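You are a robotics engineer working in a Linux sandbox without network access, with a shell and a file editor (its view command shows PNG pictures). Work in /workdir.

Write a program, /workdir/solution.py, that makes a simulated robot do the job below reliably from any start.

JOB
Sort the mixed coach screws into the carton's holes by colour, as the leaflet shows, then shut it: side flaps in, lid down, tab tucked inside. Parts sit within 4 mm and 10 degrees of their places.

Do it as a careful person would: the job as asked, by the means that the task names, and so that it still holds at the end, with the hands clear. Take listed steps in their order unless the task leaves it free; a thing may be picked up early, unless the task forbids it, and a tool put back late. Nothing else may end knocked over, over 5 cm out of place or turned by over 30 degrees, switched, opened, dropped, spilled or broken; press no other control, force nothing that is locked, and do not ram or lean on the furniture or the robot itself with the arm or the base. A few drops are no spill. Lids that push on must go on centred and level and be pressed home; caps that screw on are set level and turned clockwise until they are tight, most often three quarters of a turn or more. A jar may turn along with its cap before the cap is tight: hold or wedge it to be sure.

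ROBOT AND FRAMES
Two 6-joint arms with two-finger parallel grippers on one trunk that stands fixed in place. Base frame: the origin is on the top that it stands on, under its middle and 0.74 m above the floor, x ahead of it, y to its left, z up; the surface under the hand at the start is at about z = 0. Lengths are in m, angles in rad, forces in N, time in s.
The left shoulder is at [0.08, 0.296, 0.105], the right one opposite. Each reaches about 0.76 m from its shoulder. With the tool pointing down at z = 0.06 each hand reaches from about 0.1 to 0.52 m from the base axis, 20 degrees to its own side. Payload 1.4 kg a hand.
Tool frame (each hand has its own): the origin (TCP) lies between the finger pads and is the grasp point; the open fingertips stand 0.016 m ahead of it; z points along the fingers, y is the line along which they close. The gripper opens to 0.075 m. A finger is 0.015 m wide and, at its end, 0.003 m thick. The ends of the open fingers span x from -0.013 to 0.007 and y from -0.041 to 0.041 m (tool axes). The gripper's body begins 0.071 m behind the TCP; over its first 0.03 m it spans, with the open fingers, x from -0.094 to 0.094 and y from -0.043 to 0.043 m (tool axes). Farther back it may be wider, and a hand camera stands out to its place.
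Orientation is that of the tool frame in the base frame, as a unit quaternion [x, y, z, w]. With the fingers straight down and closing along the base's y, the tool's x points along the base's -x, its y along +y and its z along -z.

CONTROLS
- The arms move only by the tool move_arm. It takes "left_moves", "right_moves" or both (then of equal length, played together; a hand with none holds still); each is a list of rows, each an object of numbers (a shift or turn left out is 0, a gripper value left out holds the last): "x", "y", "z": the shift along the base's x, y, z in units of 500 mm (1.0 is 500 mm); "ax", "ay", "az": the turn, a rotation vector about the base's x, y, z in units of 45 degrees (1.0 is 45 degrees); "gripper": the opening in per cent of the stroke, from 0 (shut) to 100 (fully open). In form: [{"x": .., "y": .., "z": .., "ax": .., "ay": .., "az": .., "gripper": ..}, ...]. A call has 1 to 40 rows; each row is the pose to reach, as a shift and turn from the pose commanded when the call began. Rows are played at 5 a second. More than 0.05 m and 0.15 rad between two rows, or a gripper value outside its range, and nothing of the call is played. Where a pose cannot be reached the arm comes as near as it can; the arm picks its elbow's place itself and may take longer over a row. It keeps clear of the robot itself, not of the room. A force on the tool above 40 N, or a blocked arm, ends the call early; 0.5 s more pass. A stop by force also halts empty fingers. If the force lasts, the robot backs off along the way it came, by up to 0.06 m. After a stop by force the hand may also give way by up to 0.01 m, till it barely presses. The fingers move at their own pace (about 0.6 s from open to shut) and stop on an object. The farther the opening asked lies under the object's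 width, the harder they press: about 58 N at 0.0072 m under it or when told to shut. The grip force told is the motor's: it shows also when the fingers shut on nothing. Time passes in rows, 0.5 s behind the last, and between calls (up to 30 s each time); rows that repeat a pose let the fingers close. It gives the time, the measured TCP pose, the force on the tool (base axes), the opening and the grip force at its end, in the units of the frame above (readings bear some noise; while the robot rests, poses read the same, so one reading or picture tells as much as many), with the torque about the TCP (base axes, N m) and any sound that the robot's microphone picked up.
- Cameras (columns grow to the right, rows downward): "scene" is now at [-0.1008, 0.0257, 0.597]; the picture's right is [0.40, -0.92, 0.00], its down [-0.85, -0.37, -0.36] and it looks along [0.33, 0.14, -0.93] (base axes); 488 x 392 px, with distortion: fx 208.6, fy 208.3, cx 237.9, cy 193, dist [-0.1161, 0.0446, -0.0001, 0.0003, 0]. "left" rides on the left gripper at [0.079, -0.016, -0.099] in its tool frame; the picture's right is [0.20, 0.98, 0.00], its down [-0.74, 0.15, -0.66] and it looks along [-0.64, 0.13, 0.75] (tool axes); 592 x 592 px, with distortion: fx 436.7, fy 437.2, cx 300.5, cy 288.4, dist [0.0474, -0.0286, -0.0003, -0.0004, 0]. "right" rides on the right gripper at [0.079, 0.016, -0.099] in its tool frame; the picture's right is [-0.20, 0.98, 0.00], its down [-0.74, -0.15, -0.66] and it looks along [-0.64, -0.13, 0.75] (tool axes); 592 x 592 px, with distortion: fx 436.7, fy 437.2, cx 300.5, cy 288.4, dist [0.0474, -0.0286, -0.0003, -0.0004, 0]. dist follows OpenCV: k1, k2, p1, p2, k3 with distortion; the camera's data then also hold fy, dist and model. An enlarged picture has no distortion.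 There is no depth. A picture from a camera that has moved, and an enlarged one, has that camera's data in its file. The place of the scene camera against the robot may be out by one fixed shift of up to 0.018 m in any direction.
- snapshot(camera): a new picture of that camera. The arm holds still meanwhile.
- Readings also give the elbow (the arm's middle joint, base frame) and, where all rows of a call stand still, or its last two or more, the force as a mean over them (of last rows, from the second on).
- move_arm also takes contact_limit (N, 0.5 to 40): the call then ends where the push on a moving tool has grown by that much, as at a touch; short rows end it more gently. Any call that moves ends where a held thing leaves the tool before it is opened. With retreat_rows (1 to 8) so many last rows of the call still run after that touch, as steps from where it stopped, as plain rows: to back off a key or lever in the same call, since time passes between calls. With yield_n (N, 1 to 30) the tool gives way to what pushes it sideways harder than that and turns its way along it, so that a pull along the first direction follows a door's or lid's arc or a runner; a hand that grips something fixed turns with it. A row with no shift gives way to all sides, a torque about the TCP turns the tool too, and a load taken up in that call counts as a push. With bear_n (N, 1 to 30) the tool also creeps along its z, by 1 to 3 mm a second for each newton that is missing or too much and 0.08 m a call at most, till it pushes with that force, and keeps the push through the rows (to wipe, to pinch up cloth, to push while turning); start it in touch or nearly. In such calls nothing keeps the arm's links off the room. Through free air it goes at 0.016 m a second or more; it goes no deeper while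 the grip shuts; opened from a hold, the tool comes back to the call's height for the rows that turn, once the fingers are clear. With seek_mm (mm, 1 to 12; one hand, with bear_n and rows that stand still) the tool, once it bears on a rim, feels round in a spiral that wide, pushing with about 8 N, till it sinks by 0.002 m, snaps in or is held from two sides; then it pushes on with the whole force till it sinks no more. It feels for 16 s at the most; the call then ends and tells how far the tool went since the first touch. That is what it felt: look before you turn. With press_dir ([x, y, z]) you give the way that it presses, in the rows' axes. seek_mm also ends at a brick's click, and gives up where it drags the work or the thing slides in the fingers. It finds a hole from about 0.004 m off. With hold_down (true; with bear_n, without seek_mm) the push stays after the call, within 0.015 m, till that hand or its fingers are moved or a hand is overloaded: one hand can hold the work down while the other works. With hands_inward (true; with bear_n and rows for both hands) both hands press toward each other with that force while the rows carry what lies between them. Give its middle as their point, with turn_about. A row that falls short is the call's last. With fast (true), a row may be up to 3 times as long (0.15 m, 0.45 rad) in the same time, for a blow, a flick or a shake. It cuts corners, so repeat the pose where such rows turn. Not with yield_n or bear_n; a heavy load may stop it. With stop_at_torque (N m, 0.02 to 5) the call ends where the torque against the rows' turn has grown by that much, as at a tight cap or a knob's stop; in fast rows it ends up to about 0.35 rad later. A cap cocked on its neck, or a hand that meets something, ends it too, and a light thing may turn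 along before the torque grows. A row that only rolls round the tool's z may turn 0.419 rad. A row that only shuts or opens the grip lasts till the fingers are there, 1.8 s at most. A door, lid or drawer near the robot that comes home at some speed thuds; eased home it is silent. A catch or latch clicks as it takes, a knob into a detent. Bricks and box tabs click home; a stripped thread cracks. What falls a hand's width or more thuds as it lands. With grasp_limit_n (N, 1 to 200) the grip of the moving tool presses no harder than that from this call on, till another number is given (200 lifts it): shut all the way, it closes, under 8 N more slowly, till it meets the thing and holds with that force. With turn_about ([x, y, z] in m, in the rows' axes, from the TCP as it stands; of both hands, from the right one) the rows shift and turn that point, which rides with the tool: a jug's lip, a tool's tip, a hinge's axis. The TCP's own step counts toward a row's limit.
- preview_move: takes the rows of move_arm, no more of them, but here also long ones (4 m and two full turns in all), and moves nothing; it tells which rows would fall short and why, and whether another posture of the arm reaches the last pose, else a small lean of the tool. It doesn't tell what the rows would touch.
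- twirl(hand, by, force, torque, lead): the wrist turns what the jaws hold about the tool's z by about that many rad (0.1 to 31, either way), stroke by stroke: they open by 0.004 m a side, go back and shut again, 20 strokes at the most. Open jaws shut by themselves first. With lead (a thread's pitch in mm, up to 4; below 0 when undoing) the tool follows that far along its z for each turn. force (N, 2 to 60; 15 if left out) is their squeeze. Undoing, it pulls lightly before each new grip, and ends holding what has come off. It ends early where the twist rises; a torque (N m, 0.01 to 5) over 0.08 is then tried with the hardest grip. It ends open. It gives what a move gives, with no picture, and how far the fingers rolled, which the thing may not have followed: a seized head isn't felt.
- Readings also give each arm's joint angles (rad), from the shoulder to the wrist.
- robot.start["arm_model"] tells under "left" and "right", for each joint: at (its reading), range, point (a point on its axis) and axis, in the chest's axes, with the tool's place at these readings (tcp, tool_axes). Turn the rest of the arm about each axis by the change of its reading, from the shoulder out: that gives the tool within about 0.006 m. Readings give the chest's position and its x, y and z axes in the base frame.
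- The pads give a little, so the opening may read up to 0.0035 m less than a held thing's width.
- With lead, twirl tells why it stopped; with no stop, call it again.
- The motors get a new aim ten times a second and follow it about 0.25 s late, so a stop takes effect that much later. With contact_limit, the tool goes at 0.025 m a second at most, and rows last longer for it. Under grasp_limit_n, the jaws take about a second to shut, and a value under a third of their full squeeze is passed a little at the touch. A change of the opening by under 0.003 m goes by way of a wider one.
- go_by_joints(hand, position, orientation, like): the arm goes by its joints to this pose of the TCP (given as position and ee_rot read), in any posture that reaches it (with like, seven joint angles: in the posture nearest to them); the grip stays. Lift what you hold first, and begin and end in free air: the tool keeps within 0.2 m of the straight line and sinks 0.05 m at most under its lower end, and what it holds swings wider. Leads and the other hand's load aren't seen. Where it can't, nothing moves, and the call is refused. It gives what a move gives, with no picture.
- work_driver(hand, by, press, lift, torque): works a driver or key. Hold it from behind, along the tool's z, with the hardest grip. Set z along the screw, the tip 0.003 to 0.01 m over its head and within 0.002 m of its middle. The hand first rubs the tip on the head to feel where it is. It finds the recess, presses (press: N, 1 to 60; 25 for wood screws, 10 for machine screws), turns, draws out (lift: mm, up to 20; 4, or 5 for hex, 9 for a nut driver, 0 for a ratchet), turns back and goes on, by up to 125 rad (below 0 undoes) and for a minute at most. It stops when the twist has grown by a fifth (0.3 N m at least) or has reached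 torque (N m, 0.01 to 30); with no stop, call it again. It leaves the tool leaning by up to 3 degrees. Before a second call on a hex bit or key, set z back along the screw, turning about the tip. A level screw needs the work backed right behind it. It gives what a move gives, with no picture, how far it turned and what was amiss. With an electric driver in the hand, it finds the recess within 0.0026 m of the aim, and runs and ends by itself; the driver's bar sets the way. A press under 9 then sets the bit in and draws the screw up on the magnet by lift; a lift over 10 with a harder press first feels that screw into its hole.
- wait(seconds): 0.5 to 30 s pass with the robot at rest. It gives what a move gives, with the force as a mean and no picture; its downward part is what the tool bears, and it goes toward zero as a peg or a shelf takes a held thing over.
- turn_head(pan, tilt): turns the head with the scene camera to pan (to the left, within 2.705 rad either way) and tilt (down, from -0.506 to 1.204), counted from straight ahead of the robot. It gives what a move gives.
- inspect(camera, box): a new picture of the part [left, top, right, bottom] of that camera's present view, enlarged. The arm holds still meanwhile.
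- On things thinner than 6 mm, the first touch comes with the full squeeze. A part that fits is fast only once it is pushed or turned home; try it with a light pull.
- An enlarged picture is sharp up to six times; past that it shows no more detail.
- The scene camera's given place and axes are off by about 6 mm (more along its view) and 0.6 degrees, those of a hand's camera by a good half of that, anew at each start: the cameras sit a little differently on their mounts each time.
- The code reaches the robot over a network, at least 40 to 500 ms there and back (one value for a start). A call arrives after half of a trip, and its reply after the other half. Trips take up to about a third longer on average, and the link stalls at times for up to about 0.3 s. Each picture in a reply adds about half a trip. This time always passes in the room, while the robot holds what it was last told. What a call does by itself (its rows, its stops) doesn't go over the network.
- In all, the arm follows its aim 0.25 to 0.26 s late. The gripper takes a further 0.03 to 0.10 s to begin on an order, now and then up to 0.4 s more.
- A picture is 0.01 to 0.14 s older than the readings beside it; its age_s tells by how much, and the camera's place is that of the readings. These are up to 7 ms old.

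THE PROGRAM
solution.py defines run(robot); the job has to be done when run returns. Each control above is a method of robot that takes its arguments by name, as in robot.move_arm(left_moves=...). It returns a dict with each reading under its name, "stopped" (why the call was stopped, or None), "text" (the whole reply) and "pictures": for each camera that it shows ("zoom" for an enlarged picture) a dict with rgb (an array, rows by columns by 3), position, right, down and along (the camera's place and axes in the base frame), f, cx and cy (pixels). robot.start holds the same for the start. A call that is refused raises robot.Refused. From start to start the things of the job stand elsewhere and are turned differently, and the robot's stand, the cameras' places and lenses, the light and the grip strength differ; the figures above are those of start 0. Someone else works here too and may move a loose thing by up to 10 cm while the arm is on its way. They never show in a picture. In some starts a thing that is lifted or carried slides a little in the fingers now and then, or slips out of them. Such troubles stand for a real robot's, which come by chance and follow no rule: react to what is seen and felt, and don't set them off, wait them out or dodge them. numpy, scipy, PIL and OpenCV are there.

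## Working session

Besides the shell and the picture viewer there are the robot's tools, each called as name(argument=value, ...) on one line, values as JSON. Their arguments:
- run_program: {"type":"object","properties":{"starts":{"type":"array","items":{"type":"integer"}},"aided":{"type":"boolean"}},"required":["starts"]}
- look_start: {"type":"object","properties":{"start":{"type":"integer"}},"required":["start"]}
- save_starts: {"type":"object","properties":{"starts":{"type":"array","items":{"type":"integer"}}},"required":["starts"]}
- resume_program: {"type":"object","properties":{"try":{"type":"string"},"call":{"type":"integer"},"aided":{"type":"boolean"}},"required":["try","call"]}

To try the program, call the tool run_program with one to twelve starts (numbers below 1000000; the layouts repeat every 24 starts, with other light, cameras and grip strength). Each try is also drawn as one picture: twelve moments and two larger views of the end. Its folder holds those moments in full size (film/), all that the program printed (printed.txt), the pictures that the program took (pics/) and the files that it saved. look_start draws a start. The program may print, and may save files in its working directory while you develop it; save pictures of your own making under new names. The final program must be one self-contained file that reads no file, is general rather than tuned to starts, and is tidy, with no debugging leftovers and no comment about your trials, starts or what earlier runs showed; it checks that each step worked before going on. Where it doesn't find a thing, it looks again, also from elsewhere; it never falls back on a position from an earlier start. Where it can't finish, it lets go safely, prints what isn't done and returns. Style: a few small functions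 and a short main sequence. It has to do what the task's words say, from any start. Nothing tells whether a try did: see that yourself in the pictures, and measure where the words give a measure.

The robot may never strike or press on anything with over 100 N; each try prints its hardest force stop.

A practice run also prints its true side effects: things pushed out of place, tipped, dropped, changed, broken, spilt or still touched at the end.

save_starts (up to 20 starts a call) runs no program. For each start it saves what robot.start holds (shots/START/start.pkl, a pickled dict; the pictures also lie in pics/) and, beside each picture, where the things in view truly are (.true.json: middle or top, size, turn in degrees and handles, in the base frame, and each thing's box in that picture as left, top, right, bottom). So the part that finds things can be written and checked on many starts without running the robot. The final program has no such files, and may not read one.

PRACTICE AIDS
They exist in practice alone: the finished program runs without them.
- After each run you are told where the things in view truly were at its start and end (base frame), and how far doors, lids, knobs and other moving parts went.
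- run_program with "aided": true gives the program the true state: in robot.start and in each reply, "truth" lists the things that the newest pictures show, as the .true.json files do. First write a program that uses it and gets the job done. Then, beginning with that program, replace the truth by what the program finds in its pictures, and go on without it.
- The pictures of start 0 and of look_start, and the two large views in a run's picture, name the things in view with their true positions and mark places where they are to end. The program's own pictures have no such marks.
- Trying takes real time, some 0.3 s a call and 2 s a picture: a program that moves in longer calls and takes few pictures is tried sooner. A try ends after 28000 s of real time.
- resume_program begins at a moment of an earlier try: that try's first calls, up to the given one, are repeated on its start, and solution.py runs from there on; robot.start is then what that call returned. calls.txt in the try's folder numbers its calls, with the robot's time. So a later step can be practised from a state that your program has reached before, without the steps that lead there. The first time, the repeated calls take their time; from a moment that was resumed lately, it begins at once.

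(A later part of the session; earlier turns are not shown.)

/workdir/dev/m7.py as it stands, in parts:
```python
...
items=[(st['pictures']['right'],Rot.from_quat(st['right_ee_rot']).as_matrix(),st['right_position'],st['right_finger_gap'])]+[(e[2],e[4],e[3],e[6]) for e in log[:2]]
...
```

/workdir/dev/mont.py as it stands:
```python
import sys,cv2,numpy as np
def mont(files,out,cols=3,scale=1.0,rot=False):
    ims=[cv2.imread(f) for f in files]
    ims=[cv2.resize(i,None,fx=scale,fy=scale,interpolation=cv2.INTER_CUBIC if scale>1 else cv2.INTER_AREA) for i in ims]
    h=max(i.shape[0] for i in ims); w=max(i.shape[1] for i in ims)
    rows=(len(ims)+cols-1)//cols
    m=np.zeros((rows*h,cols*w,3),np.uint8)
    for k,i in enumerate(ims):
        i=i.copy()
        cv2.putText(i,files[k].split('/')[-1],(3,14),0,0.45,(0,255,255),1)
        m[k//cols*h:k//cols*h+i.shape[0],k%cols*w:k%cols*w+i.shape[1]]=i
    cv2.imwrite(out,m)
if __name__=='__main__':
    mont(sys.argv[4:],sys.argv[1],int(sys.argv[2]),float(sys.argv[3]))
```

```bash
cd /workdir; cat src/a_base.py; cat src/b_kin.py
```

```text
"""Sort coach screws into their carton by colour and shut the carton.

The scene camera finds the things and checks each step; the hand cameras guide the fingers.
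Every picture of a known thing also refines the errors of the arms' readings and the cameras.
Lengths are in metres; the angles in the tables below and in attitude() are in degrees.
"""
import cv2
import numpy as np
from scipy import ndimage
from scipy.spatial.transform import Rotation

MM = 0.001
DEG = np.pi / 180

# The carton's frame: x along the front to the right, y towards the lid, z up from the table.
HOLES = {colour: [np.array([x, y, 28.5]) * MM for x in columns for y in (20, -20)]
         for colour, columns in (("yellow", (-51, -17)), ("black", (17,)), ("zinc", (51,)))}
HOLE_RADIUS = 4.5 * MM
INSERT_Z = 28.5 * MM
LABELS = ((-68.4, -0.6, -1), (1.0, 33.0, -1), (35.0, 68.2, 1))  # mm from, to; bluer than card?
FLAP_LENGTH, LID_LENGTH, TAB_LENGTH = 34.5 * MM, 87.5 * MM, 15 * MM
OPEN = {"left": 132, "right": 138, "lid": 128, "tab": 36}

# The blocks, and the screws, whose frame lies in the middle of the head with z down the shank.
BLOCK_HALF, BLOCK_Z = 55 * MM, 28 * MM
SOCKETS = [np.array([x, y, 28]) * MM for x in (-25, 25) for y in (-25, 25)]
HEAD_FLATS, HEAD_HALF, TIP = 13 * MM, 2.8 * MM, 43.2 * MM
HEAD_IN_BLOCK, HEAD_IN_CARTON = 49.2 * MM, 47 * MM

# The hand, in the tool frame.
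STROKE = 75 * MM
FINGER_END = 16 * MM
GRIP_POINT = np.array([-3, 0, 3]) * MM


class Trouble(Exception):
    """A step did not work."""


# ---------------------------------------------------------------- geometry

def frame(position=(0, 0, 0), turn=(0, 0, 0)):
    """A 4 x 4 pose from a position and a rotation vector or matrix."""
    pose = np.eye(4)
    turn = np.asarray(turn, float)
    pose[:3, :3] = turn if turn.ndim == 2 else cv2.Rodrigues(turn)[0]
    pose[:3, 3] = position
    return pose


def inverse(pose):
    return frame(-pose[:3, :3].T @ pose[:3, 3], pose[:3, :3].T)


def apply(pose, points):
    return np.asarray(points) @ pose[:3, :3].T + pose[:3, 3]


def on_table(x, y, yaw):
    return frame((x, y, 0), (0, 0, yaw))


def yaw_of(pose):
    return np.arctan2(pose[1, 0], pose[0, 0])


def raised(pose, height):
    return frame((0, 0, height)) @ pose


def difference(start, end):
    """Shift and rotation vector, in the outer frame's axes, that lead from one pose to another."""
    turn = Rotation.from_matrix(end[:3, :3] @ start[:3, :3].T).as_rotvec()
    return np.r_[end[:3, 3] - start[:3, 3], turn]


def moved(pose, step):
    return frame(pose[:3, 3] + step[:3], frame(turn=step[3:])[:3, :3] @ pose[:3, :3])


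def attitude(heading, lean=0, roll=0):
    """The tool pointing down, its camera looking along `heading`, its fingers leant that way."""
    turn = Rotation.from_euler("ZYX", [heading, -lean, roll], degrees=True).as_matrix()
    return turn @ np.diag([-1.0, 1, -1])


def tool_at(point, turn, tool_point):
    """The tool pose with this rotation that brings a point of the tool to a place."""
    return frame(point - turn @ tool_point, turn)


def box(pose, low, high):
    """A box between two corners (mm) of a frame, as its inverse pose and half sizes."""
    low, high = np.array(low) * MM, np.array(high) * MM
    return inverse(pose @ frame((low + high) / 2)), (high - low) / 2


def clearance(balls, boxes):
    """The least distance between balls (x, y, z, radius) and boxes."""
    poses, halves = map(np.array, zip(*boxes))
    local = balls[:, :3] @ poses[:, :3, :3].transpose(0, 2, 1) + poses[:, None, :3, 3]
    outside = np.abs(local) - halves[:, None]
    distance = np.linalg.norm(np.maximum(outside, 0), axis=2) + np.minimum(outside.max(2), 0)
    return (distance - balls[:, 3]).min()


def hidden(eye, points, boxes):
    """Which of the points a box hides from the eye."""
    result = np.zeros(len(points), bool)
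    for pose, half in boxes:
        start = apply(pose, eye)
        ray = apply(pose, points) - start + 1e-9
        near, far = (-half - start) / ray, (half - start) / ray
        enter, leave = np.minimum(near, far).max(1), np.maximum(near, far).min(1)
        result |= (enter < leave) & (enter < 0.995) & (leave > 0)
    return result


# ---------------------------------------------------------------- shapes

def hinge(part, angles):
    """The frame of a flap, the lid or the tab in the carton's: x along the fold, y along the card."""
    if part == "tab":
        return hinge("lid", angles) @ frame((0, LID_LENGTH, 0), ((angles["tab"] - 90) * DEG, 0, 0))
    place, yaw = {"left": ((-75, 0, 57), -90), "right": ((75, 0, 57), 90),
                  "lid": ((0, 45, 58), 180)}[part]
    return frame(np.array(place) * MM, (0, 0, yaw * DEG)) @ frame(turn=(angles[part] * DEG, 0, 0))


def wall_boxes(carton):
    return [box(carton, (-75, -45, 0), (75, -44, 56)), box(carton, (-75, 44, 0), (75, 45, 56)),
            box(carton, (-75, -45, 0), (-74, 45, 56)), box(carton, (74, -45, 0), (75, 45, 56))]


def card_box(carton, part, angles):
    half, length = {"lid": (75, LID_LENGTH), "tab": (72, TAB_LENGTH)}.get(part, (39, FLAP_LENGTH))
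    return box(carton @ hinge(part, angles), (-half, 0, -0.5), (half, length / MM, 0.5))


def screw_boxes(screw):
    return [box(screw, (-7.5, -6.5, -2.8), (7.5, 6.5, 2.8)), box(screw, (-4, -4, 0), (4, 4, 43))]


def leaflet_box(leaflet):
    return box(leaflet @ frame(turn=(63 * DEG, 0, 0)), (-210, 0, -40), (210, 297, 0))


def hand_balls(gap, side):
    """Balls that fill the fingers, the gripper's body and the camera, in the tool frame."""
    balls = []
    for back in (2.5, 7, 13, 20, 28, 37, 47, 58, 70):
        thick = np.interp(back, (0, 28, 80), (2.5, 7, 28))
        edge = np.interp(back, (0, 22, 55, 61, 71), (-5.5, -24, -54, -64, -95))
        radius = max(thick / 2, 2.5)
        for x in np.linspace(edge + radius, 6 - radius, int((6 - edge) / (1.7 * radius)) + 1):
            balls += [(x, way * (gap / MM + thick) / 2, 16 - back, radius) for way in (-1, 1)]
    wide = max(gap / MM / 2 + 14, 34)
    balls += [(x, y, -80, 17) for x in np.linspace(-81, -7, 4) for y in np.linspace(-wide, wide, 4)]
    balls += [(-44, 0, z, 32) for z in (-110, -145, -180)]
    out = 1 if side == "right" else -1
    balls += [(x, out * (x + 44) / 7.3, -116, 9) for x in (0, 20, 40, 60)] + [(88, out * 18, -111, 20)]
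    return np.array(balls) * MM


SCREW_BALLS = np.array([(0, 0, 0, 7.5)] + [(0, 0, z, 4) for z in (10, 17, 24, 31, 39)]) * MM


def placed(pose, balls):
    return np.c_[apply(pose, balls[:, :3]), balls[:, 3]]


# ---------------------------------------------------------------- arms

class Chain:
    """The kinematics of one arm."""

    JOINTS = [0, 1, 3, 4, 5, 6]

    def __init__(self, start, side):
        model, chest = start["arm_model"][side], np.array(start["chest position"])
        self.zero = np.array(model["at"])[self.JOINTS]
        self.low, self.high = np.array(model["range"])[self.JOINTS].T
        self.points = np.array(model["point"])[self.JOINTS] + chest
        axes = np.array(model["axis"])[self.JOINTS]
        self.axes = axes / np.linalg.norm(axes, axis=1, keepdims=True)
        turn = Rotation.from_matrix(np.array(model["tool_axes"]).T).as_matrix()
        self.tool = frame(np.array(model["tcp"]) + chest, turn)

    def links(self, joints):
        """The tool's pose, and each joint's point and axis."""
        pose, points, axes = np.eye(4), [], []
        for point, axis, angle in zip(self.points, self.axes, joints - self.zero):
            points.append(apply(pose, point))
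            axes.append(pose[:3, :3] @ axis)
            turn = cv2.Rodrigues(axis * angle)[0]
            pose = pose @ frame(point - turn @ point, turn)
        return pose @ self.tool, np.array(points), np.array(axes)

    def pose(self, joints):
        return self.links(joints)[0]

    def solve(self, goal, joints=None):
        """Joint angles for a tool pose, regardless of the joints' ranges; None if there are none."""
        if joints is None:
            wrist = apply(goal, (-0.044, 0, -0.17)) - self.points[0]
            joints = np.array([np.arctan2(wrist[1], wrist[0]) * self.axes[0, 2], 0.1, 1.8, 1, 1.57, 0])
        weight = np.array([1, 1, 1, 0.2, 0.2, 0.2])
        for _ in range(25):
            pose, points, axes = self.links(joints)
            error = difference(pose, goal) * weight
            if np.abs(error).max() < 2e-5:
                return joints
            jacobian = np.c_[np.cross(axes, pose[:3, 3] - points), axes] * weight
            step = np.linalg.solve(jacobian @ jacobian.T + 1e-5 * np.eye(6), jacobian @ error)
            joints = joints + step * min(1, 0.6 / np.abs(step).max())
        return None

    def margin(self, joints):
        """How far (rad) the joints are from their ends and the elbow from being stretched."""
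        if joints is None:
            return -1
        return min((joints - self.low).min(), (self.high - joints).min(), (joints[2] - 0.5) / 2)

    def balls(self, joints):
        """Balls that fill the upper arm, the forearm and the wrist."""
        _, points, axes = self.links(joints)
        line = np.vstack([np.linspace(points[1], points[2], 5)[1:], np.linspace(points[2], points[3], 6),
                          points[4], points[4] + 0.03 * axes[4] * self.axes[0, 2] * -1])
        return np.c_[line, np.full(len(line), 0.04)]
```

```bash
cd /workdir; cat dev/lib0.py; cat dev/m2.py; cat dev/m3.py
```

```text
import numpy as np, json, time, pickle
from scipy.spatial.transform import Rotation as Rot
J=[0,1,3,4,5,6]
def rotvec(v): return Rot.from_rotvec(v).as_matrix()
def logrot(R): return Rot.from_matrix(R).as_rotvec()
def attitude(heading,lean=0.,roll=0.):
    return Rot.from_euler('ZYX',[heading,-lean,roll],degrees=True).as_matrix()@np.diag([-1.,1,-1])
class Arm:
    def __init__(s,robot,side):
        s.robot=robot;s.side=side;st=robot.start
        m=MODEL[side] if 'arm_model' not in st else st['arm_model'][side]
        s.q0=np.array(m['at'])[J];s.lim=np.array(m['range'])[J]
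        c=np.array([0,0,0.105])
        s.p=np.array(m['point'])[J]+c;s.a=np.array(m['axis'])[J];s.a/=np.linalg.norm(s.a,axis=1)[:,None]
        s.t=np.array(m['tcp'])+c;s.R0=Rot.from_matrix(np.array(m['tool_axes']).T).as_matrix()
        s.read(st);s.cp=s.pos.copy();s.cR=s.R.copy()
    def read(s,r):
        s.pos=np.array(r[s.side+'_position']);s.R=Rot.from_quat(r[s.side+'_ee_rot']).as_matrix()
        s.q=np.array(r[s.side+'_joint angles'])[J];s.gap=r[s.side+'_finger_gap'];s.force=np.array(r[s.side+'_ft_force']);s.r=r
    def fk(s,q,jac=False):
        R=np.eye(3);t=np.zeros(3);P=[];A=[]
        for i in range(6):
            P.append(R@s.p[i]+t);A.append(R@s.a[i])
            Ri=rotvec(s.a[i]*(q[i]-s.q0[i]))
            t=t+R@(s.p[i]-Ri@s.p[i]);R=R@Ri
        p=R@s.t+t
        if jac:
            A=np.array(A);P=np.array(P)
            return p,R@s.R0,np.vstack([np.cross(A,p-P).T,A.T]),P
        return p,R@s.R0
    def ik(s,p,R,q=None):
        q=np.array(s.q if q is None else q,float)
        for it in range(60):
            pp,RR,Jm,_=s.fk(q,True)
            e=np.r_[p-pp,0.2*logrot(R@RR.T)];Jm[3:]*=0.2
            if np.linalg.norm(e)<1e-5:break
            dq=np.linalg.solve(Jm.T@Jm+1e-4*np.eye(6),Jm.T@e)
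            q=np.clip(q+dq*min(1,0.4/np.abs(dq).max()),s.lim[:,0],s.lim[:,1])
        return q,np.linalg.norm(e)
    def rows(s,poses,g=None):
        out=[]
        for p,R in poses:
            a=(p-s.cp)/0.5;b=logrot(R@s.cR.T)/(np.pi/4)
            r=dict(zip(['x','y','z','ax','ay','az'],map(float,np.r_[a,b])))
            if g is not None:r['gripper']=float(g)
            out.append(r)
        return out
    def play(s,poses,g=None,**kw):
        for k in range(0,len(poses),40):
            part=poses[k:k+40]
            r=s.robot.move_arm(**{s.side+'_moves':s.rows(part,g)},**kw)
            s.read(r)
            if r['stopped'] or 'out of reach' in r['text']:
                print('STOP',s.side,r['stopped'],[l for l in r['text'].split('\n') if 'reach' in l])
                s.cp,s.cR=s.pos.copy(),s.R.copy();return r
            s.cp,s.cR=part[-1]
        return r
    def line(s,way,step=0.025,turn=0.1):
        out=[];p0,R0=s.cp,s.cR
        for p,R in way:
            p=np.array(p,float);R=R0 if R is None else R
            w=logrot(R@R0.T);n=max(1,int(np.ceil(max(np.linalg.norm(p-p0)/step,np.linalg.norm(w)/turn))))
            out+=[(p0+(p-p0)*k/n,rotvec(w*k/n)@R0) for k in range(1,n+1)]
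            p0,R0=p,R
        return out
    def go(s,p,R=None,g=None,step=0.025,hold=0,**kw):
        L=s.line([(p,R)],step)
        return s.play(L+L[-1:]*hold,g,**kw)
    def gojoint(s,p,R,g=None):
        q0,_=s.ik(s.cp,s.cR);q1,e=s.ik(np.array(p,float),R,q0)
        assert e<1e-3,('unreachable',p,e)
        n=int(np.abs(q1-q0).max()/0.05)+2
        return s.play([s.fk(q0+(q1-q0)*k/n) for k in range(1,n+1)],g)
def proj(c,p):
    d=np.array(p)-c['position'];z=d@c['along']
    return np.array([c['cx']+c['f']*(d@c['right'])/z,c['cy']+c['f']*(d@c['down'])/z])
def thing(r,name):
    return [t for t in r['truth'] if t['name']==name]
def angles(r):
    d={t['name'].replace('coach screw carton','').strip():t.get('now',(t['centre'],t.get('yaw'))) for t in r['truth'] if 'carton' in t['name']}
    return d
import pickle,numpy as np,cv2
from scipy.optimize import least_squares
from scipy.spatial.transform import Rotation as Rot
from scipy.ndimage import map_coordinates,gaussian_filter
np.set_printoptions(precision=1,suppress=True,linewidth=150)
log=pickle.load(open('runs/006_start11/log.pkl','rb'))
Z=0.0285
def project(c,R,o,P):
    Q=(P-o)@R;x=Q[...,:2]/Q[...,2:];r2=(x**2).sum(-1,keepdims=True);k=c['dist']
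    return x*(1+k[0]*r2+k[1]*r2**2)*[c['f'],c['fy']]+[c['cx'],c['cy']]
def model():
    P=[];N=[]
    for x in(-51,-17,17,51):
        for y in(-20,20):
            for a in np.arange(12)*np.pi/6:
                n=np.array([np.cos(a),np.sin(a)]);P.append([x,y]+4.7*n);N.append(n)
    for x0,x1,s in((-68,-1,1),(1,33,1),(35,68,-1)):
        for x in np.arange(x0+2,x1-1,3.):
            for e in(-1,1):P.append([x,8*e]);N.append([0,e*s])
        for y in(-5,-2,2,5):
            P+=[[x0,y],[x1,y]];N+=[[-s,0],[s,0]]
    P=np.array(P)/1000;return np.c_[P,np.full(len(P),Z)],np.c_[np.array(N),np.zeros(len(P))]
P,N=model()
def template(res=0.001):
    X,Y=np.meshgrid(np.arange(-72,73.),np.arange(-30,31.));T=np.zeros_like(X)
    for x in(-51,-17,17,51):
        for y in(-20,20):T[np.hypot(X-x,Y-y)<4.7]=-1.2
    for x0,x1,s in((-68,-1,-.6),(1,33,-.6),(35,68,.2)):T[(X>=x0)&(X<=x1)&(abs(Y)<=8)]=s
    return T.astype(np.float32)
C=np.array([0.148,0.041,0]);Rz=Rot.from_euler('z',-91,degrees=True).as_matrix()
out=[];data=[]
for e in log[3:]:
    c=e[1];R=Rz.T@np.array([c['right'],c['down'],c['along']]).T;R=Rot.from_matrix(R).as_matrix();o=Rz.T@(c['position']-C)
    R0,o0=R.copy(),o.copy()
    F=np.log(c['rgb'][...,2].astype(np.float32)+10);F=gaussian_filter(F,0.8)
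    hp=lambda a:gaussian_filter(a,1.2)-gaussian_filter(a,6)
    best=(-1,)
    for da in np.radians([-6,-3,0,3,6]):
      for sc in(0.95,1,1.05):
        X,Y=np.meshgrid(np.arange(-102,103.),np.arange(-60,61.));Ra=Rot.from_euler('z',da).as_matrix()
        G=np.dstack([X*sc/1000,Y*sc/1000,X*0+Z])@Ra.T
        uv=project(c,R,o,G).astype(np.float32);W=cv2.remap(F,uv[...,0],uv[...,1],cv2.INTER_LINEAR,borderMode=cv2.BORDER_REPLICATE)
        m=cv2.matchTemplate(np.clip(hp(W),-.3,.3),hp(template()),cv2.TM_CCOEFF_NORMED);_,v,_,loc=cv2.minMaxLoc(m)
        if v>best[0]:best=(v,Ra,sc,(np.array(loc)-30)/1000)
    v,Ra,sc,d=best
    o=Ra.T@(o-[0,0,Z])/sc-[*d,0]+[0,0,Z];R=Ra.T@R
    for rng in(8,6,4,2,1.5):
        u=project(c,R,o,P);t=project(c,R,o,P+1e-4*np.cross([0,0,1],N))-u;n=np.c_[t[:,1],-t[:,0]];n/=np.linalg.norm(n,axis=1)[:,None]
        n*=np.sign((n*(project(c,R,o,P+1e-4*N)-u)).sum(1))[:,None]
        s=np.arange(-rng-1,rng+1.01,.25);S=u[:,None]+s[None,:,None]*n[:,None]
        prof=map_coordinates(F,[S[...,1],S[...,0]],order=1,mode='nearest');g=prof[:,8:]-prof[:,:-8];k=g.argmax(1)
        ok=(g.max(1)>0.08)&(k>0)&(k<g.shape[1]-1)&(u>3).all(1)&(u<588).all(1)
        tgt=u+n*s[4:-4][k][:,None]
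        def res(x):return ((project(c,Rot.from_rotvec(x[:3]).as_matrix()@R,o+x[3:],P[ok])-tgt[ok])*n[ok]).sum(1)
        r=least_squares(res,np.zeros(6),loss='cauchy',f_scale=rng/4,x_scale=[1,1,1,.1,.1,.1]);R=Rot.from_rotvec(r.x[:3]).as_matrix()@R;o=o+r.x[3:]
    dR=Rz@R@R0.T@Rz.T
    tcp=Rz@(R@R0.T@(Rz.T@(e[2]-C)-o0)+o)+C
    print(e[0],'%.2f'%v,ok.sum(),'%.2f'%np.median(abs(r.fun)),'rot base',np.degrees(Rot.from_matrix(dR).as_rotvec()),'rot tool',e[3].T@np.degrees(Rot.from_matrix(dR).as_rotvec()),'dTCP',(tcp-e[2])*1000,'tool',e[3].T@(tcp-e[2])*1000,'track',(e[2]-e[5])*1000)
    data.append((e[0],e[4],e[2],e[3],tcp,dR@e[3]))
pickle.dump(data,open('dev/cal.pkl','wb'))
exec(open('dev/m2.py').read().split('out=[];data=[]')[0])
D=pickle.load(open('dev/cal.pkl','rb'))
np.set_printoptions(precision=2)
def model2(m):
    b,r,ly,y0,x1,x2,x3,x4,x5,x6=m
    P=[];N=[]
    for x in(-51,-17,17,51):
        for y in(-b,b):
            for a in np.arange(12)*np.pi/6:
                n=np.array([np.cos(a),np.sin(a)]);P.append([x,y]+r*n);N.append(n)
    for x0,x1_,s,n in((x1,x2,1,22),(x3,x4,1,10),(x5,x6,-1,10)):
        for x in np.linspace(x0+2,x1_-2,n):
            for e in(-1,1):P.append([x,y0+ly*e]);N.append([0,e*s])
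        for y in(-5,-2,2,5):
            P+=[[x0,y],[x1_,y]];N+=[[-s,0],[s,0]]
    P=np.array(P)/1000;return np.c_[P,np.full(len(P),Z)],np.c_[np.array(N),np.zeros(len(P))]
m=np.array([20,4.7,8,0,-68,-1,1,33,35,68.])
poses=[]
for e,d in zip(log[3:],D):
    c=e[1];R=Rot.from_matrix(np.array([c['right'],c['down'],c['along']]).T).as_matrix();dR=d[5]@d[3].T
    poses.append([Rz.T@dR@R,Rz.T@(dR@(c['position']-d[2])+d[4]-C)])
for it in range(4):
    P,N=model2(m);obs=[]
    for e,(R,o) in zip(log[3:],poses):
        c=e[1];F=gaussian_filter(c['rgb'][...,2].astype(np.float32),0.6);rng=2
        u=project(c,R,o,P);t=project(c,R,o,P+1e-4*np.cross([0,0,1],N))-u;n=np.c_[t[:,1],-t[:,0]];n/=np.linalg.norm(n,axis=1)[:,None]
        n*=np.sign((n*(project(c,R,o,P+1e-4*N)-u)).sum(1))[:,None]
        s=np.arange(-rng-1,rng+1.01,.1);S=u[:,None]+s[None,:,None]*n[:,None]
        prof=map_coordinates(F,[S[...,1],S[...,0]],order=3,mode='nearest');g=prof[:,20:]-prof[:,:-20];k=g.argmax(1)
        ok=(g.max(1)>0.12*prof.mean(1))&(k>0)&(k<g.shape[1]-1)&(u>5).all(1)&(u<586).all(1)
        obs.append((c,ok,u+n*s[10:-10][k][:,None],n))
    def res(x):
        P,_=model2(x[:10]);out=[]
        for i,((c,ok,t,n),(R,o)) in enumerate(zip(obs,poses)):
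            y=x[10+7*i:17+7*i]
            out.append(((project(c,Rot.from_rotvec(y[:3]).as_matrix()@R,o+y[3:6],P[ok])-t[ok])*n[ok]).sum(1)+y[6])
        return np.concatenate(out)
    r=least_squares(res,np.r_[m,np.zeros(7*14)],loss='soft_l1',f_scale=.2,x_scale='jac',max_nfev=15);m=r.x[:10]
    for i,p in enumerate(poses):
        y=r.x[10+7*i:17+7*i];p[0]=Rot.from_rotvec(y[:3]).as_matrix()@p[0];p[1]=p[1]+y[3:6]
    print(m,np.median(abs(r.fun)),r.x[16::7])
data=[]
np.set_printoptions(precision=1)
for e,(R,o) in zip(log[3:],poses):
    c=e[1];R0=Rot.from_matrix(np.array([c['right'],c['down'],c['along']]).T).as_matrix()
    dR=Rz@R@R0.T;tcp=dR@(e[2]-c['position'])+Rz@o+C;w=np.degrees(Rot.from_matrix(dR).as_rotvec())
    print(e[0],'rot',w,'tool',e[3].T@w,'dTCP',(tcp-e[2])*1000,'q',np.degrees(e[4]))
    data.append((e[0],e[4],e[2],e[3],tcp,dR@e[3]))
pickle.dump(data,open('dev/cal2.pkl','wb'))
```

View /workdir/start0/pics/000_scene.png

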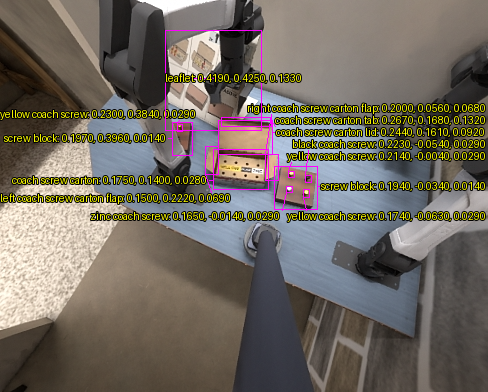

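```bash
cd /workdir; cat dev/m4.py; cat dev/m7.py; cat dev/e4.py; python3 -c "
import pickle,json
s=pickle.load(open('shots/0/start.pkl','rb'))
print({k:(v if k not in('pictures','text') else '...') for k,v in s.items()})
print({k:{a:(b if a!='rgb' else b.shape) for a,b in v.items()} for k,v in s['pictures'].items()})
"; ls shots/0 shots/0/pics; cat shots/0/pics/*scene.true.json | head -c 3000
```

```text
import sys;sys.path.insert(0,'dev')
from kin import *
np.set_printoptions(precision=2,suppress=True,linewidth=150)
D=pickle.load(open('dev/cal2.pkl','rb'));st=pickle.load(open('shots/11/start.pkl','rb'))
C=np.array([0.148,0.041,0])
K={s:Kin(s,st) for s in('left','right')}
def res(x,show=False):
    out=[]
    for side,q,p,R,pt,Rt in D:
        k=K[side];y=x[:12] if side=='left' else x[12:24]
        q,_=k.ik(p,R,q)
        p1,R1=k.fk(q+y[:6]);p1=p1+R1@y[6:9];R1=R1@Rot.from_rotvec(y[9:]).as_matrix()
        Rc=Rot.from_rotvec([0,0,x[24]]).as_matrix()
        e=np.r_[(p1-(Rc@(pt-C)+C+[0,0,x[25]]))*1000,np.degrees(Rot.from_matrix(R1@(Rc@Rt).T).as_rotvec())]
        if show:print(side,e)
        out.append(e/[.3,.3,.3,.1,.1,.1])
    sig=np.r_[[.03]*6,[.003]*3,[.005]*3]
    return np.r_[np.concatenate(out),x/np.r_[sig,sig,.005,.001]]
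r=least_squares(res,np.zeros(26),x_scale=.01,diff_step=None);x=r.x;res(x,True)
for y in(x[:12],x[12:24]):print(np.degrees(y[:6]),y[6:9]*1000,np.degrees(y[9:]))
print(np.degrees(x[24]),x[25]*1000)
for side,q,p,R,pt,Rt in D[::3]:print((K[side].fk(q)[0]-p)*1000)
import pickle,numpy as np,cv2
from scipy.spatial.transform import Rotation as Rot
from scipy import ndimage as ni
np.set_printoptions(precision=2,suppress=True,linewidth=150)
log=pickle.load(open('runs/006_start11/log.pkl','rb'))
for e in log[3::2]:
    c=e[1];print(e[0],e[3].T@(c['position']-e[2])*1000,(e[3].T@c['along']).round(3).tolist())
log=pickle.load(open('runs/008_start11/log.pkl','rb'));st=pickle.load(open('shots/11/start.pkl','rb'))
items=[(st['pictures']['right'],Rot.from_quat(st['right_ee_rot']).as_matrix(),st['right_position'],st['right_finger_gap'])]+[(e[2],e[4],e[3],e[6]) for e in log[:2]]
for c,Rt,p,gap in items:
        R=Rt.T@np.array([c['right'],c['down'],c['along']]).T;o=Rt.T@(c['position']-p);tips=[]
        for sg in(-1,1):
            q=(np.array([.009,sg*(gap/2+.002)+.002,.012])-o)@R;u=q[:2]/q[2]*c['f']+[c['cx'],c['cy']]
            x0,y0=int(u[0])-25,int(u[1])-18
            w=c['rgb'][y0:y0+50,x0:x0+50].max(2).astype('f');w=cv2.resize(w,None,fx=4,fy=4,interpolation=cv2.INTER_CUBIC)
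            th=(np.percentile(w,3)+np.median(w))/2
            lab,n=ni.label(w<th);k=np.bincount(lab[-1],minlength=n+1)[1:].argmax()+1
            Y,X=np.nonzero(lab==k);m=Y<Y.min()+8
            t=(np.array([X[m].mean(),Y.min()-.5])+.5)/4-.5+[x0,y0];tips.append(t)
        K=np.array([[c['f'],0,c['cx']],[0,c['fy'],c['cy']],[0,0,1]])
        n=cv2.undistortPoints(np.array(tips)[:,None],K,np.array(c['dist']))[:,0];d=np.c_[n,[1,1]]@R.T
        for b in(.002,.003,.004):
            A=np.c_[-d[0],d[1]];l=np.linalg.lstsq(A,[0,gap+b,0],rcond=None)[0]
            print(gap,b,(o+(d[0]*l[0]+d[1]*l[1])/2)*1000)
def run(robot):
    A=Arm(robot,'right')
    OFF={'left':np.radians(OFFL),'right':np.radians(OFFR)}
    def cmd(a,p,R):
        q,e=a.ik(np.array(p),R);assert e<1e-3
        return a.fk(q-OFF[a.side])
    robot.turn_head(pan=-0.3,tilt=0.7)
    cam=robot.snapshot(camera='scene')['pictures']['scene']
    log=[]
    p=np.array([0.40,-0.14,0.28]);v=p-cam['position'];v/=np.linalg.norm(v)
    e1=np.cross(v,[0,0,1]);e1/=np.linalg.norm(e1);e2=np.cross(v,e1)
    for mode in 'yx':
        best=None
        for sg in(1,-1):
            for a in np.radians(np.arange(0,360,10)):
                z=np.cos(a)*e1+np.sin(a)*e2
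                R=np.array([np.cross(sg*v,z),sg*v,z]).T if mode=='y' else np.array([sg*v,np.cross(z,sg*v),z]).T
                q,e=A.ik(p,R,A.q0)
                m=min((q-A.lim[:,0]).min(),(A.lim[:,1]-q).min())
                if e<1e-4 and (best is None or m>best[0]):best=(m,R,q)
        print(mode,best[0],best[2])
        q0,_=A.ik(A.cp,A.cR);q1=best[2]-OFF['right'];n=int(abs(q1-q0).max()/0.05)+2
        A.play([A.fk(q0+(q1-q0)*k/n) for k in range(1,n+1)],0)
        u,w=proj(cam,A.pos-0.07*A.R[:,2]-0.01*A.R[:,0])
        z=robot.inspect(camera='scene',box=[int(u-85),int(w-68),int(u+85),int(w+68)])['pictures']['zoom']
        log.append((z,A.fk(A.ik(A.pos,A.R)[0]+OFF['right'])))
        u,w=proj(cam,A.pos-0.02*A.R[:,2]-0.02*A.R[:,0])
        z=robot.inspect(camera='scene',box=[int(u-45),int(w-36),int(u+45),int(w+36)])['pictures']['zoom']
        log.append((z,A.fk(A.ik(A.pos,A.R)[0]+OFF['right'])))
    pickle.dump(log,open('log.pkl','wb'))
    np.set_printoptions(precision=1,suppress=True)
    R=attitude(60,20);p=np.array([0.16,0.03,0.12])
    A.gojoint([0.25,-0.1,0.17],R);A.go(p,R)
    rng=np.random.default_rng(0)
    def err(t):return np.r_[(A.pos-t)*1000,np.degrees(logrot(A.R@R.T))]
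    for mode in('plain','hold','dither','iter'):
        print(mode)
        for k in range(4):
            t=p+rng.uniform(-.004,.004,3)
            if mode=='plain':A.go(t,R)
            if mode=='hold':A.go(t,R,hold=6)
            if mode=='dither':
                q,_=A.ik(t,R);A.play([A.fk(q+s*0.008*np.array([.6,.6,-1,1,1,1])) for s in(0,1,-.8,.6,-.4,.2,0)])
            if mode=='iter':
                A.go(t,R)
                for i in range(3):A.go(A.cp+t-A.pos,logrot(R@A.R.T) is None or rotvec(logrot(R@A.R.T))@A.cR);print('    ',err(t))
            print(err(t))
    A.go(p,R,hold=3);print('descent',err(p))
    for k in range(1,5):
        t=p-[0,0,0.007*k];A.go(t,R,step=.0035);print(err(t))
{'stopped': None, 'text': '...', 'time': 0.0, 'left_position': [0.2976, 0.2432, 0.1309], 'left_ee_rot': [0.0, 1.0, 0.001, -0.011], 'left_ft_force': [-0.3, 0.7, 0.2], 'left_ft_torque': [0.02, 0.0, 0.01], 'left_finger_gap': 0.0752, 'left_finger_force': 0.0, 'left_joint angles': [0.197, 0.077, 0.0, 1.728, 1.36, 1.567, 0.197], 'left_elbow': [0.1006, 0.2938, 0.3668], 'right_position': [0.3983, -0.2967, 0.1109], 'right_ee_rot': [-0.001, 1.0, 0.002, -0.01], 'right_ft_force': [-0.4, 0.2, -0.3], 'right_ft_torque': [-0.02, -0.01, 0.04], 'right_finger_gap': 0.0753, 'right_finger_force': 0.0, 'right_joint angles': [0.007, 0.45, 0.0, 1.332, 1.381, 1.567, 0.005], 'right_elbow': [0.1964, -0.3002, 0.3438], 'chest position': [0.0002, 0.0, 0.1048], 'chest axes': [[1.0, 0.0, 0.0], [0.0, 1.0, 0.0], [0.0, 0.0, 1.0]], 'head pan, tilt': [0.41, 1.201], 'pictures': '...', 'arm_model': {'left': {'at': [0.19722, 0.07592, 0.0, 1.72735, 1.35891, 1.56783, 0.1967], 'range': [[-2.58309, 3.01942], [-1.53589, 2.05949], [0.0, 0.0], [0.03491, 3.05433], [-1.53589, 1.53589], [0.03491, 3.10669], [-2.05949, 2.05949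]], 'point': [[0.06, 0.3, -0.0409], [0.0796, 0.2961, 0.0], [0.0796, 0.2961, 0.0], [0.0993, 0.2921, 0.2633], [0.3466, 0.2427, 0.2652], [0.3838, 0.2353, 0.1904], [0.3444, 0.2431, 0.1559]], 'axis': [[0.0, 0.0, -1.0], [0.1959, 0.9806, 0.0], [0.0, 0.0, 0.0], [0.1959, 0.9806, 0.0], [0.1959, 0.9806, 0.0], [0.9804, -0.1959, -0.0205], [0.0207, -0.0011, 0.9998]], 'slides': [False, False, False, False, False, False, False], 'tcp': [0.2977, 0.2432, 0.0259], 'tool_axes': [[-0.9998, 0.0005, 0.0207], [0.0005, 1.0, 0.0011], [-0.0207, 0.0011, -0.9998]]}, 'right': {'at': [0.00698, 0.45012, 0.0, 1.33116, 1.37968, 1.56765, 0.00576], 'range': [[-2.58309, 3.01942], [-1.53589, 2.05949], [0.0, 0.0], [0.03491, 3.05433], [-1.53589, 1.53589], [0.03491, 3.10669], [-2.05949, 2.05949]], 'point': [[0.06, -0.3, -0.0409], [0.08, -0.2998, 0.0], [0.08, -0.2998, 0.0], [0.1949, -0.299, 0.2377], [0.447, -0.2973, 0.2452], [0.485, -0.297, 0.1705], [0.4449, -0.2972, 0.136]], 'axis': [[0.0, 0.0, 1.0], [-0.0069, 1.0, 0.0], [0.0, 0.0, 0.0], [-0.0069, 1.0, 0.0], [-0.0069, 1.0, 0.0], [-0.9998, -0.0069, 0.0194], [-0.0194, 0.0031, -0.9998]], 'slides': [False, False, False, False, False, False, False], 'tcp': [0.3983, -0.2969, 0.0058], 'tool_axes': [[-0.9998, -0.0011, 0.0194], [-0.0011, 1.0, 0.0031], [-0.0194, 0.0031, -0.9998]]}}}
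{'scene': {'position': array([-0.1008,  0.0257,  0.597 ]), 'right': array([ 0.3985, -0.9172,  0.    ]), 'down': array([-0.8548, -0.3714, -0.3624]), 'along': array([ 0.3323,  0.1444, -0.932 ]), 'f': 208.6, 'cx': 237.9, 'cy': 193.0, 'fy': 208.3, 'dist': array([-1.161e-01,  4.460e-02, -1.000e-04,  3.000e-04,  0.000e+00]), 'model': 'radial', 'age_s': 0.129, 'rgb': (392, 488, 3)}, 'right': {'position': array([ 0.3213, -0.2803,  0.2119]), 'right': array([0.2029, 0.9792, 0.    ]), 'down': array([ 0.7509, -0.1556,  0.6418]), 'along': array([ 0.6285, -0.1302, -0.7669]), 'f': 436.7, 'cx': 300.5, 'cy': 288.4, 'fy': 437.2, 'dist': array([ 0.0474, -0.0286, -0.0003, -0.0004,  0.    ]), 'model': 'radial', 'age_s': 0.136, 'rgb': (592, 592, 3)}, 'left': {'position': array([0.22  , 0.2274, 0.232 ]), 'right': array([-0.2011,  0.9795,  0.0059]), 'down': array([0.752 , 0.1506, 0.6417]), 'along': array([ 0.6276,  0.1334, -0.767 ]), 'f': 436.7, 'cx': 300.5, 'cy': 288.4, 'fy': 437.2, 'dist': array([ 0.0474, -0.0286, -0.0003, -0.0004,  0.    ]), 'model': 'radial', 'age_s': 0.123, 'rgb': (592, 592, 3)}}
shots/0:
pics
start.pkl

shots/0/pics:
000_left.json
000_left.png
000_left.true.json
000_right.json
000_right.png
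000_right.true.json
000_scene.json
000_scene.png
000_scene.true.json
{"time_s": 0.0, "things": [{"name": "coach screw carton", "centre": [0.175, 0.14, 0.028], "size": [0.15, 0.09, 0.056], "yaw": -73.0, "tilt": 0, "foot_top_z": [0.0, 0.056], "box": [213, 149, 268, 189]}, {"name": "yellow coach screw", "centre": [0.23, 0.384, 0.029], "size": [0.013, 0.015, 0.046], "yaw": -66.0, "tilt": 0, "foot_top_z": [0.006, 0.052], "box": [177, 124, 182, 131]}, {"name": "yellow coach screw", "centre": [0.174, -0.063, 0.029], "size": [0.013, 0.015, 0.046], "yaw": -79.0, "tilt": 0, "foot_top_z": [0.006, 0.052], "box": [303, 189, 309, 197]}, {"name": "yellow coach screw", "centre": [0.214, -0.004, 0.029], "size": [0.013, 0.015, 0.046], "yaw": -79.0, "tilt": 0, "foot_top_z": [0.006, 0.052], "box": [288, 171, 294, 177]}, {"name": "black coach screw", "centre": [0.223, -0.054, 0.029], "size": [0.013, 0.015, 0.046], "yaw": -79.0, "tilt": 0, "foot_top_z": [0.006, 0.052], "box": [305, 175, 311, 182]}, {"name": "zinc coach screw", "centre": [0.165, -0.014, 0.029], "size": [0.013, 0.015, 0.046], "yaw": -79.0, "tilt": 0, "foot_top_z": [0.006, 0.052], "box": [286, 186, 292, 192]}, {"name": "coach screw carton tab", "centre": [0.267, 0.168, 0.132], "moves": "turns", "axis": [-0.29, 0.96, 0.0], "pivot": [0.27, 0.169, 0.125], "now": 36.0, "shut_open": [5.0, 100.0], "box": [221, 117, 271, 126]}, {"name": "coach screw carton lid", "centre": [0.244, 0.161, 0.092], "moves": "turns", "axis": [-0.29, 0.96, 0.0], "pivot": [0.218, 0.153, 0.058], "now": 128.0, "shut_open": [0.0, 200.0], "box": [218, 120, 272, 154]}, {"name": "left coach screw carton flap", "centre": [0.15, 0.222, 0.069], "moves": "turns", "axis": [-0.96, -0.29, 0.0], "pivot": [0.153, 0.212, 0.057], "now": 132.0, "shut_open": [0.0, 200.0], "box":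 [205, 146, 218, 174]}, {"name": "screw block", "centre": [0.197, 0.396, 0.014], "size": [0.11, 0.11, 0.028], "yaw": -66.0, "tilt": 0, "foot_top_z": [0.0, 0.028], "box": [172, 122, 192, 155]}, {"name": "right coach screw carton flap", "centre": [0.2, 0.056, 0.068], "moves": "turns", "axis": [0.96, 0.29, 0.0], "pivot": [0.196, 0.068, 0.057], "now": 138.0, "shut_open": [0.0, 200.0], "box": [265, 154, 278, 180]}, {"name": "leaflet", "centre": [0.419, 0.425, 0.133], "size": [0.42, 0.193, 0.265], "yaw": -99.0, "tilt": 0, "foot_top_z": [0.0, 0.265], "box": [165, 30, 261, 130]}, {"name": "screw block", "centre": [0.194, -0.034, 0.014], "size": [0.11, 0.11, 0.028], "yaw": -79.0, "tilt": 0, "foot_top_z": [0.0, 0.028], "box": [274, 166, 317, 209]}]}
```

```bash
cd /workdir; ls runs/008_start11/pics runs/009_start11/pics; python3 -c "
import pickle
log=pickle.load(open('runs/009_start11/log.pkl','rb'))
print({a:(b if a!='rgb' else b.shape) for a,b in log[0][0].items()})
"; python3 dev/mont.py dev/v.png 4 0.7 $(ls runs/008_start11/pics/*right*.png | head -8)
```

```text
runs/008_start11/pics:
000_left.json
000_left.png
000_right.json
000_right.png
000_scene.json
000_scene.png
002_right.json
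002_right.png
005_right.json
005_right.png
007_right.json
007_right.png
010_right.json
010_right.png
011_zoom.json
011_zoom.png
013_right.json
013_right.png
014_zoom.json
014_zoom.png
017_right.json
017_right.png
019_right.json
019_right.png
022_right.json
022_right.png
024_scene.json
024_scene.png
025_zoom.json
025_zoom.png
026_zoom.json
026_zoom.png

runs/009_start11/pics:
000_left.json
000_left.png
000_right.json
000_right.png
000_scene.json
000_scene.png
002_scene.json
002_scene.png
006_zoom.json
006_zoom.png
007_zoom.json
007_zoom.png
010_zoom.json
010_zoom.png
011_zoom.json
011_zoom.png
{'position': array([-0.0613, -0.0305,  0.6399]), 'right': array([-0.2953, -0.9554,  0.    ]), 'down': array([-0.6144,  0.1899, -0.7658]), 'along': array([ 0.7316, -0.2262, -0.6431]), 'f': 729.0, 'cx': 193.8, 'cy': 239.4, 'age_s': 0.052, 'rgb': (392, 488, 3)}
```

View /workdir/dev/v.png

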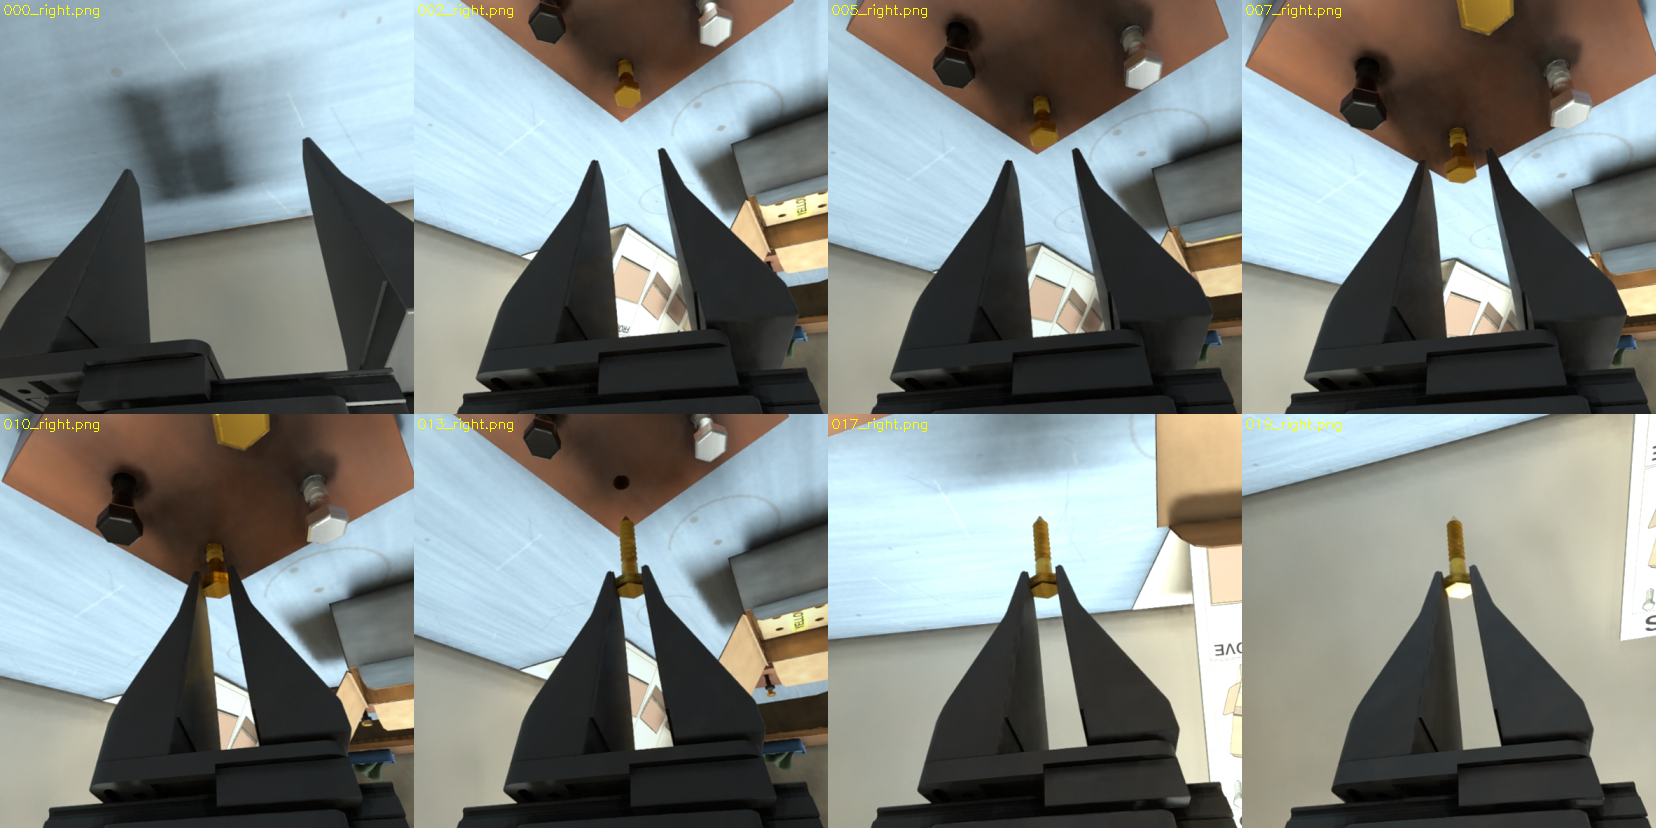

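```bash
cd /workdir; python3 dev/mont.py dev/v.png 6 0.6 $(for i in $(seq 0 23); do echo shots/$i/pics/000_scene.png; done)
```

```text
(no output)
```

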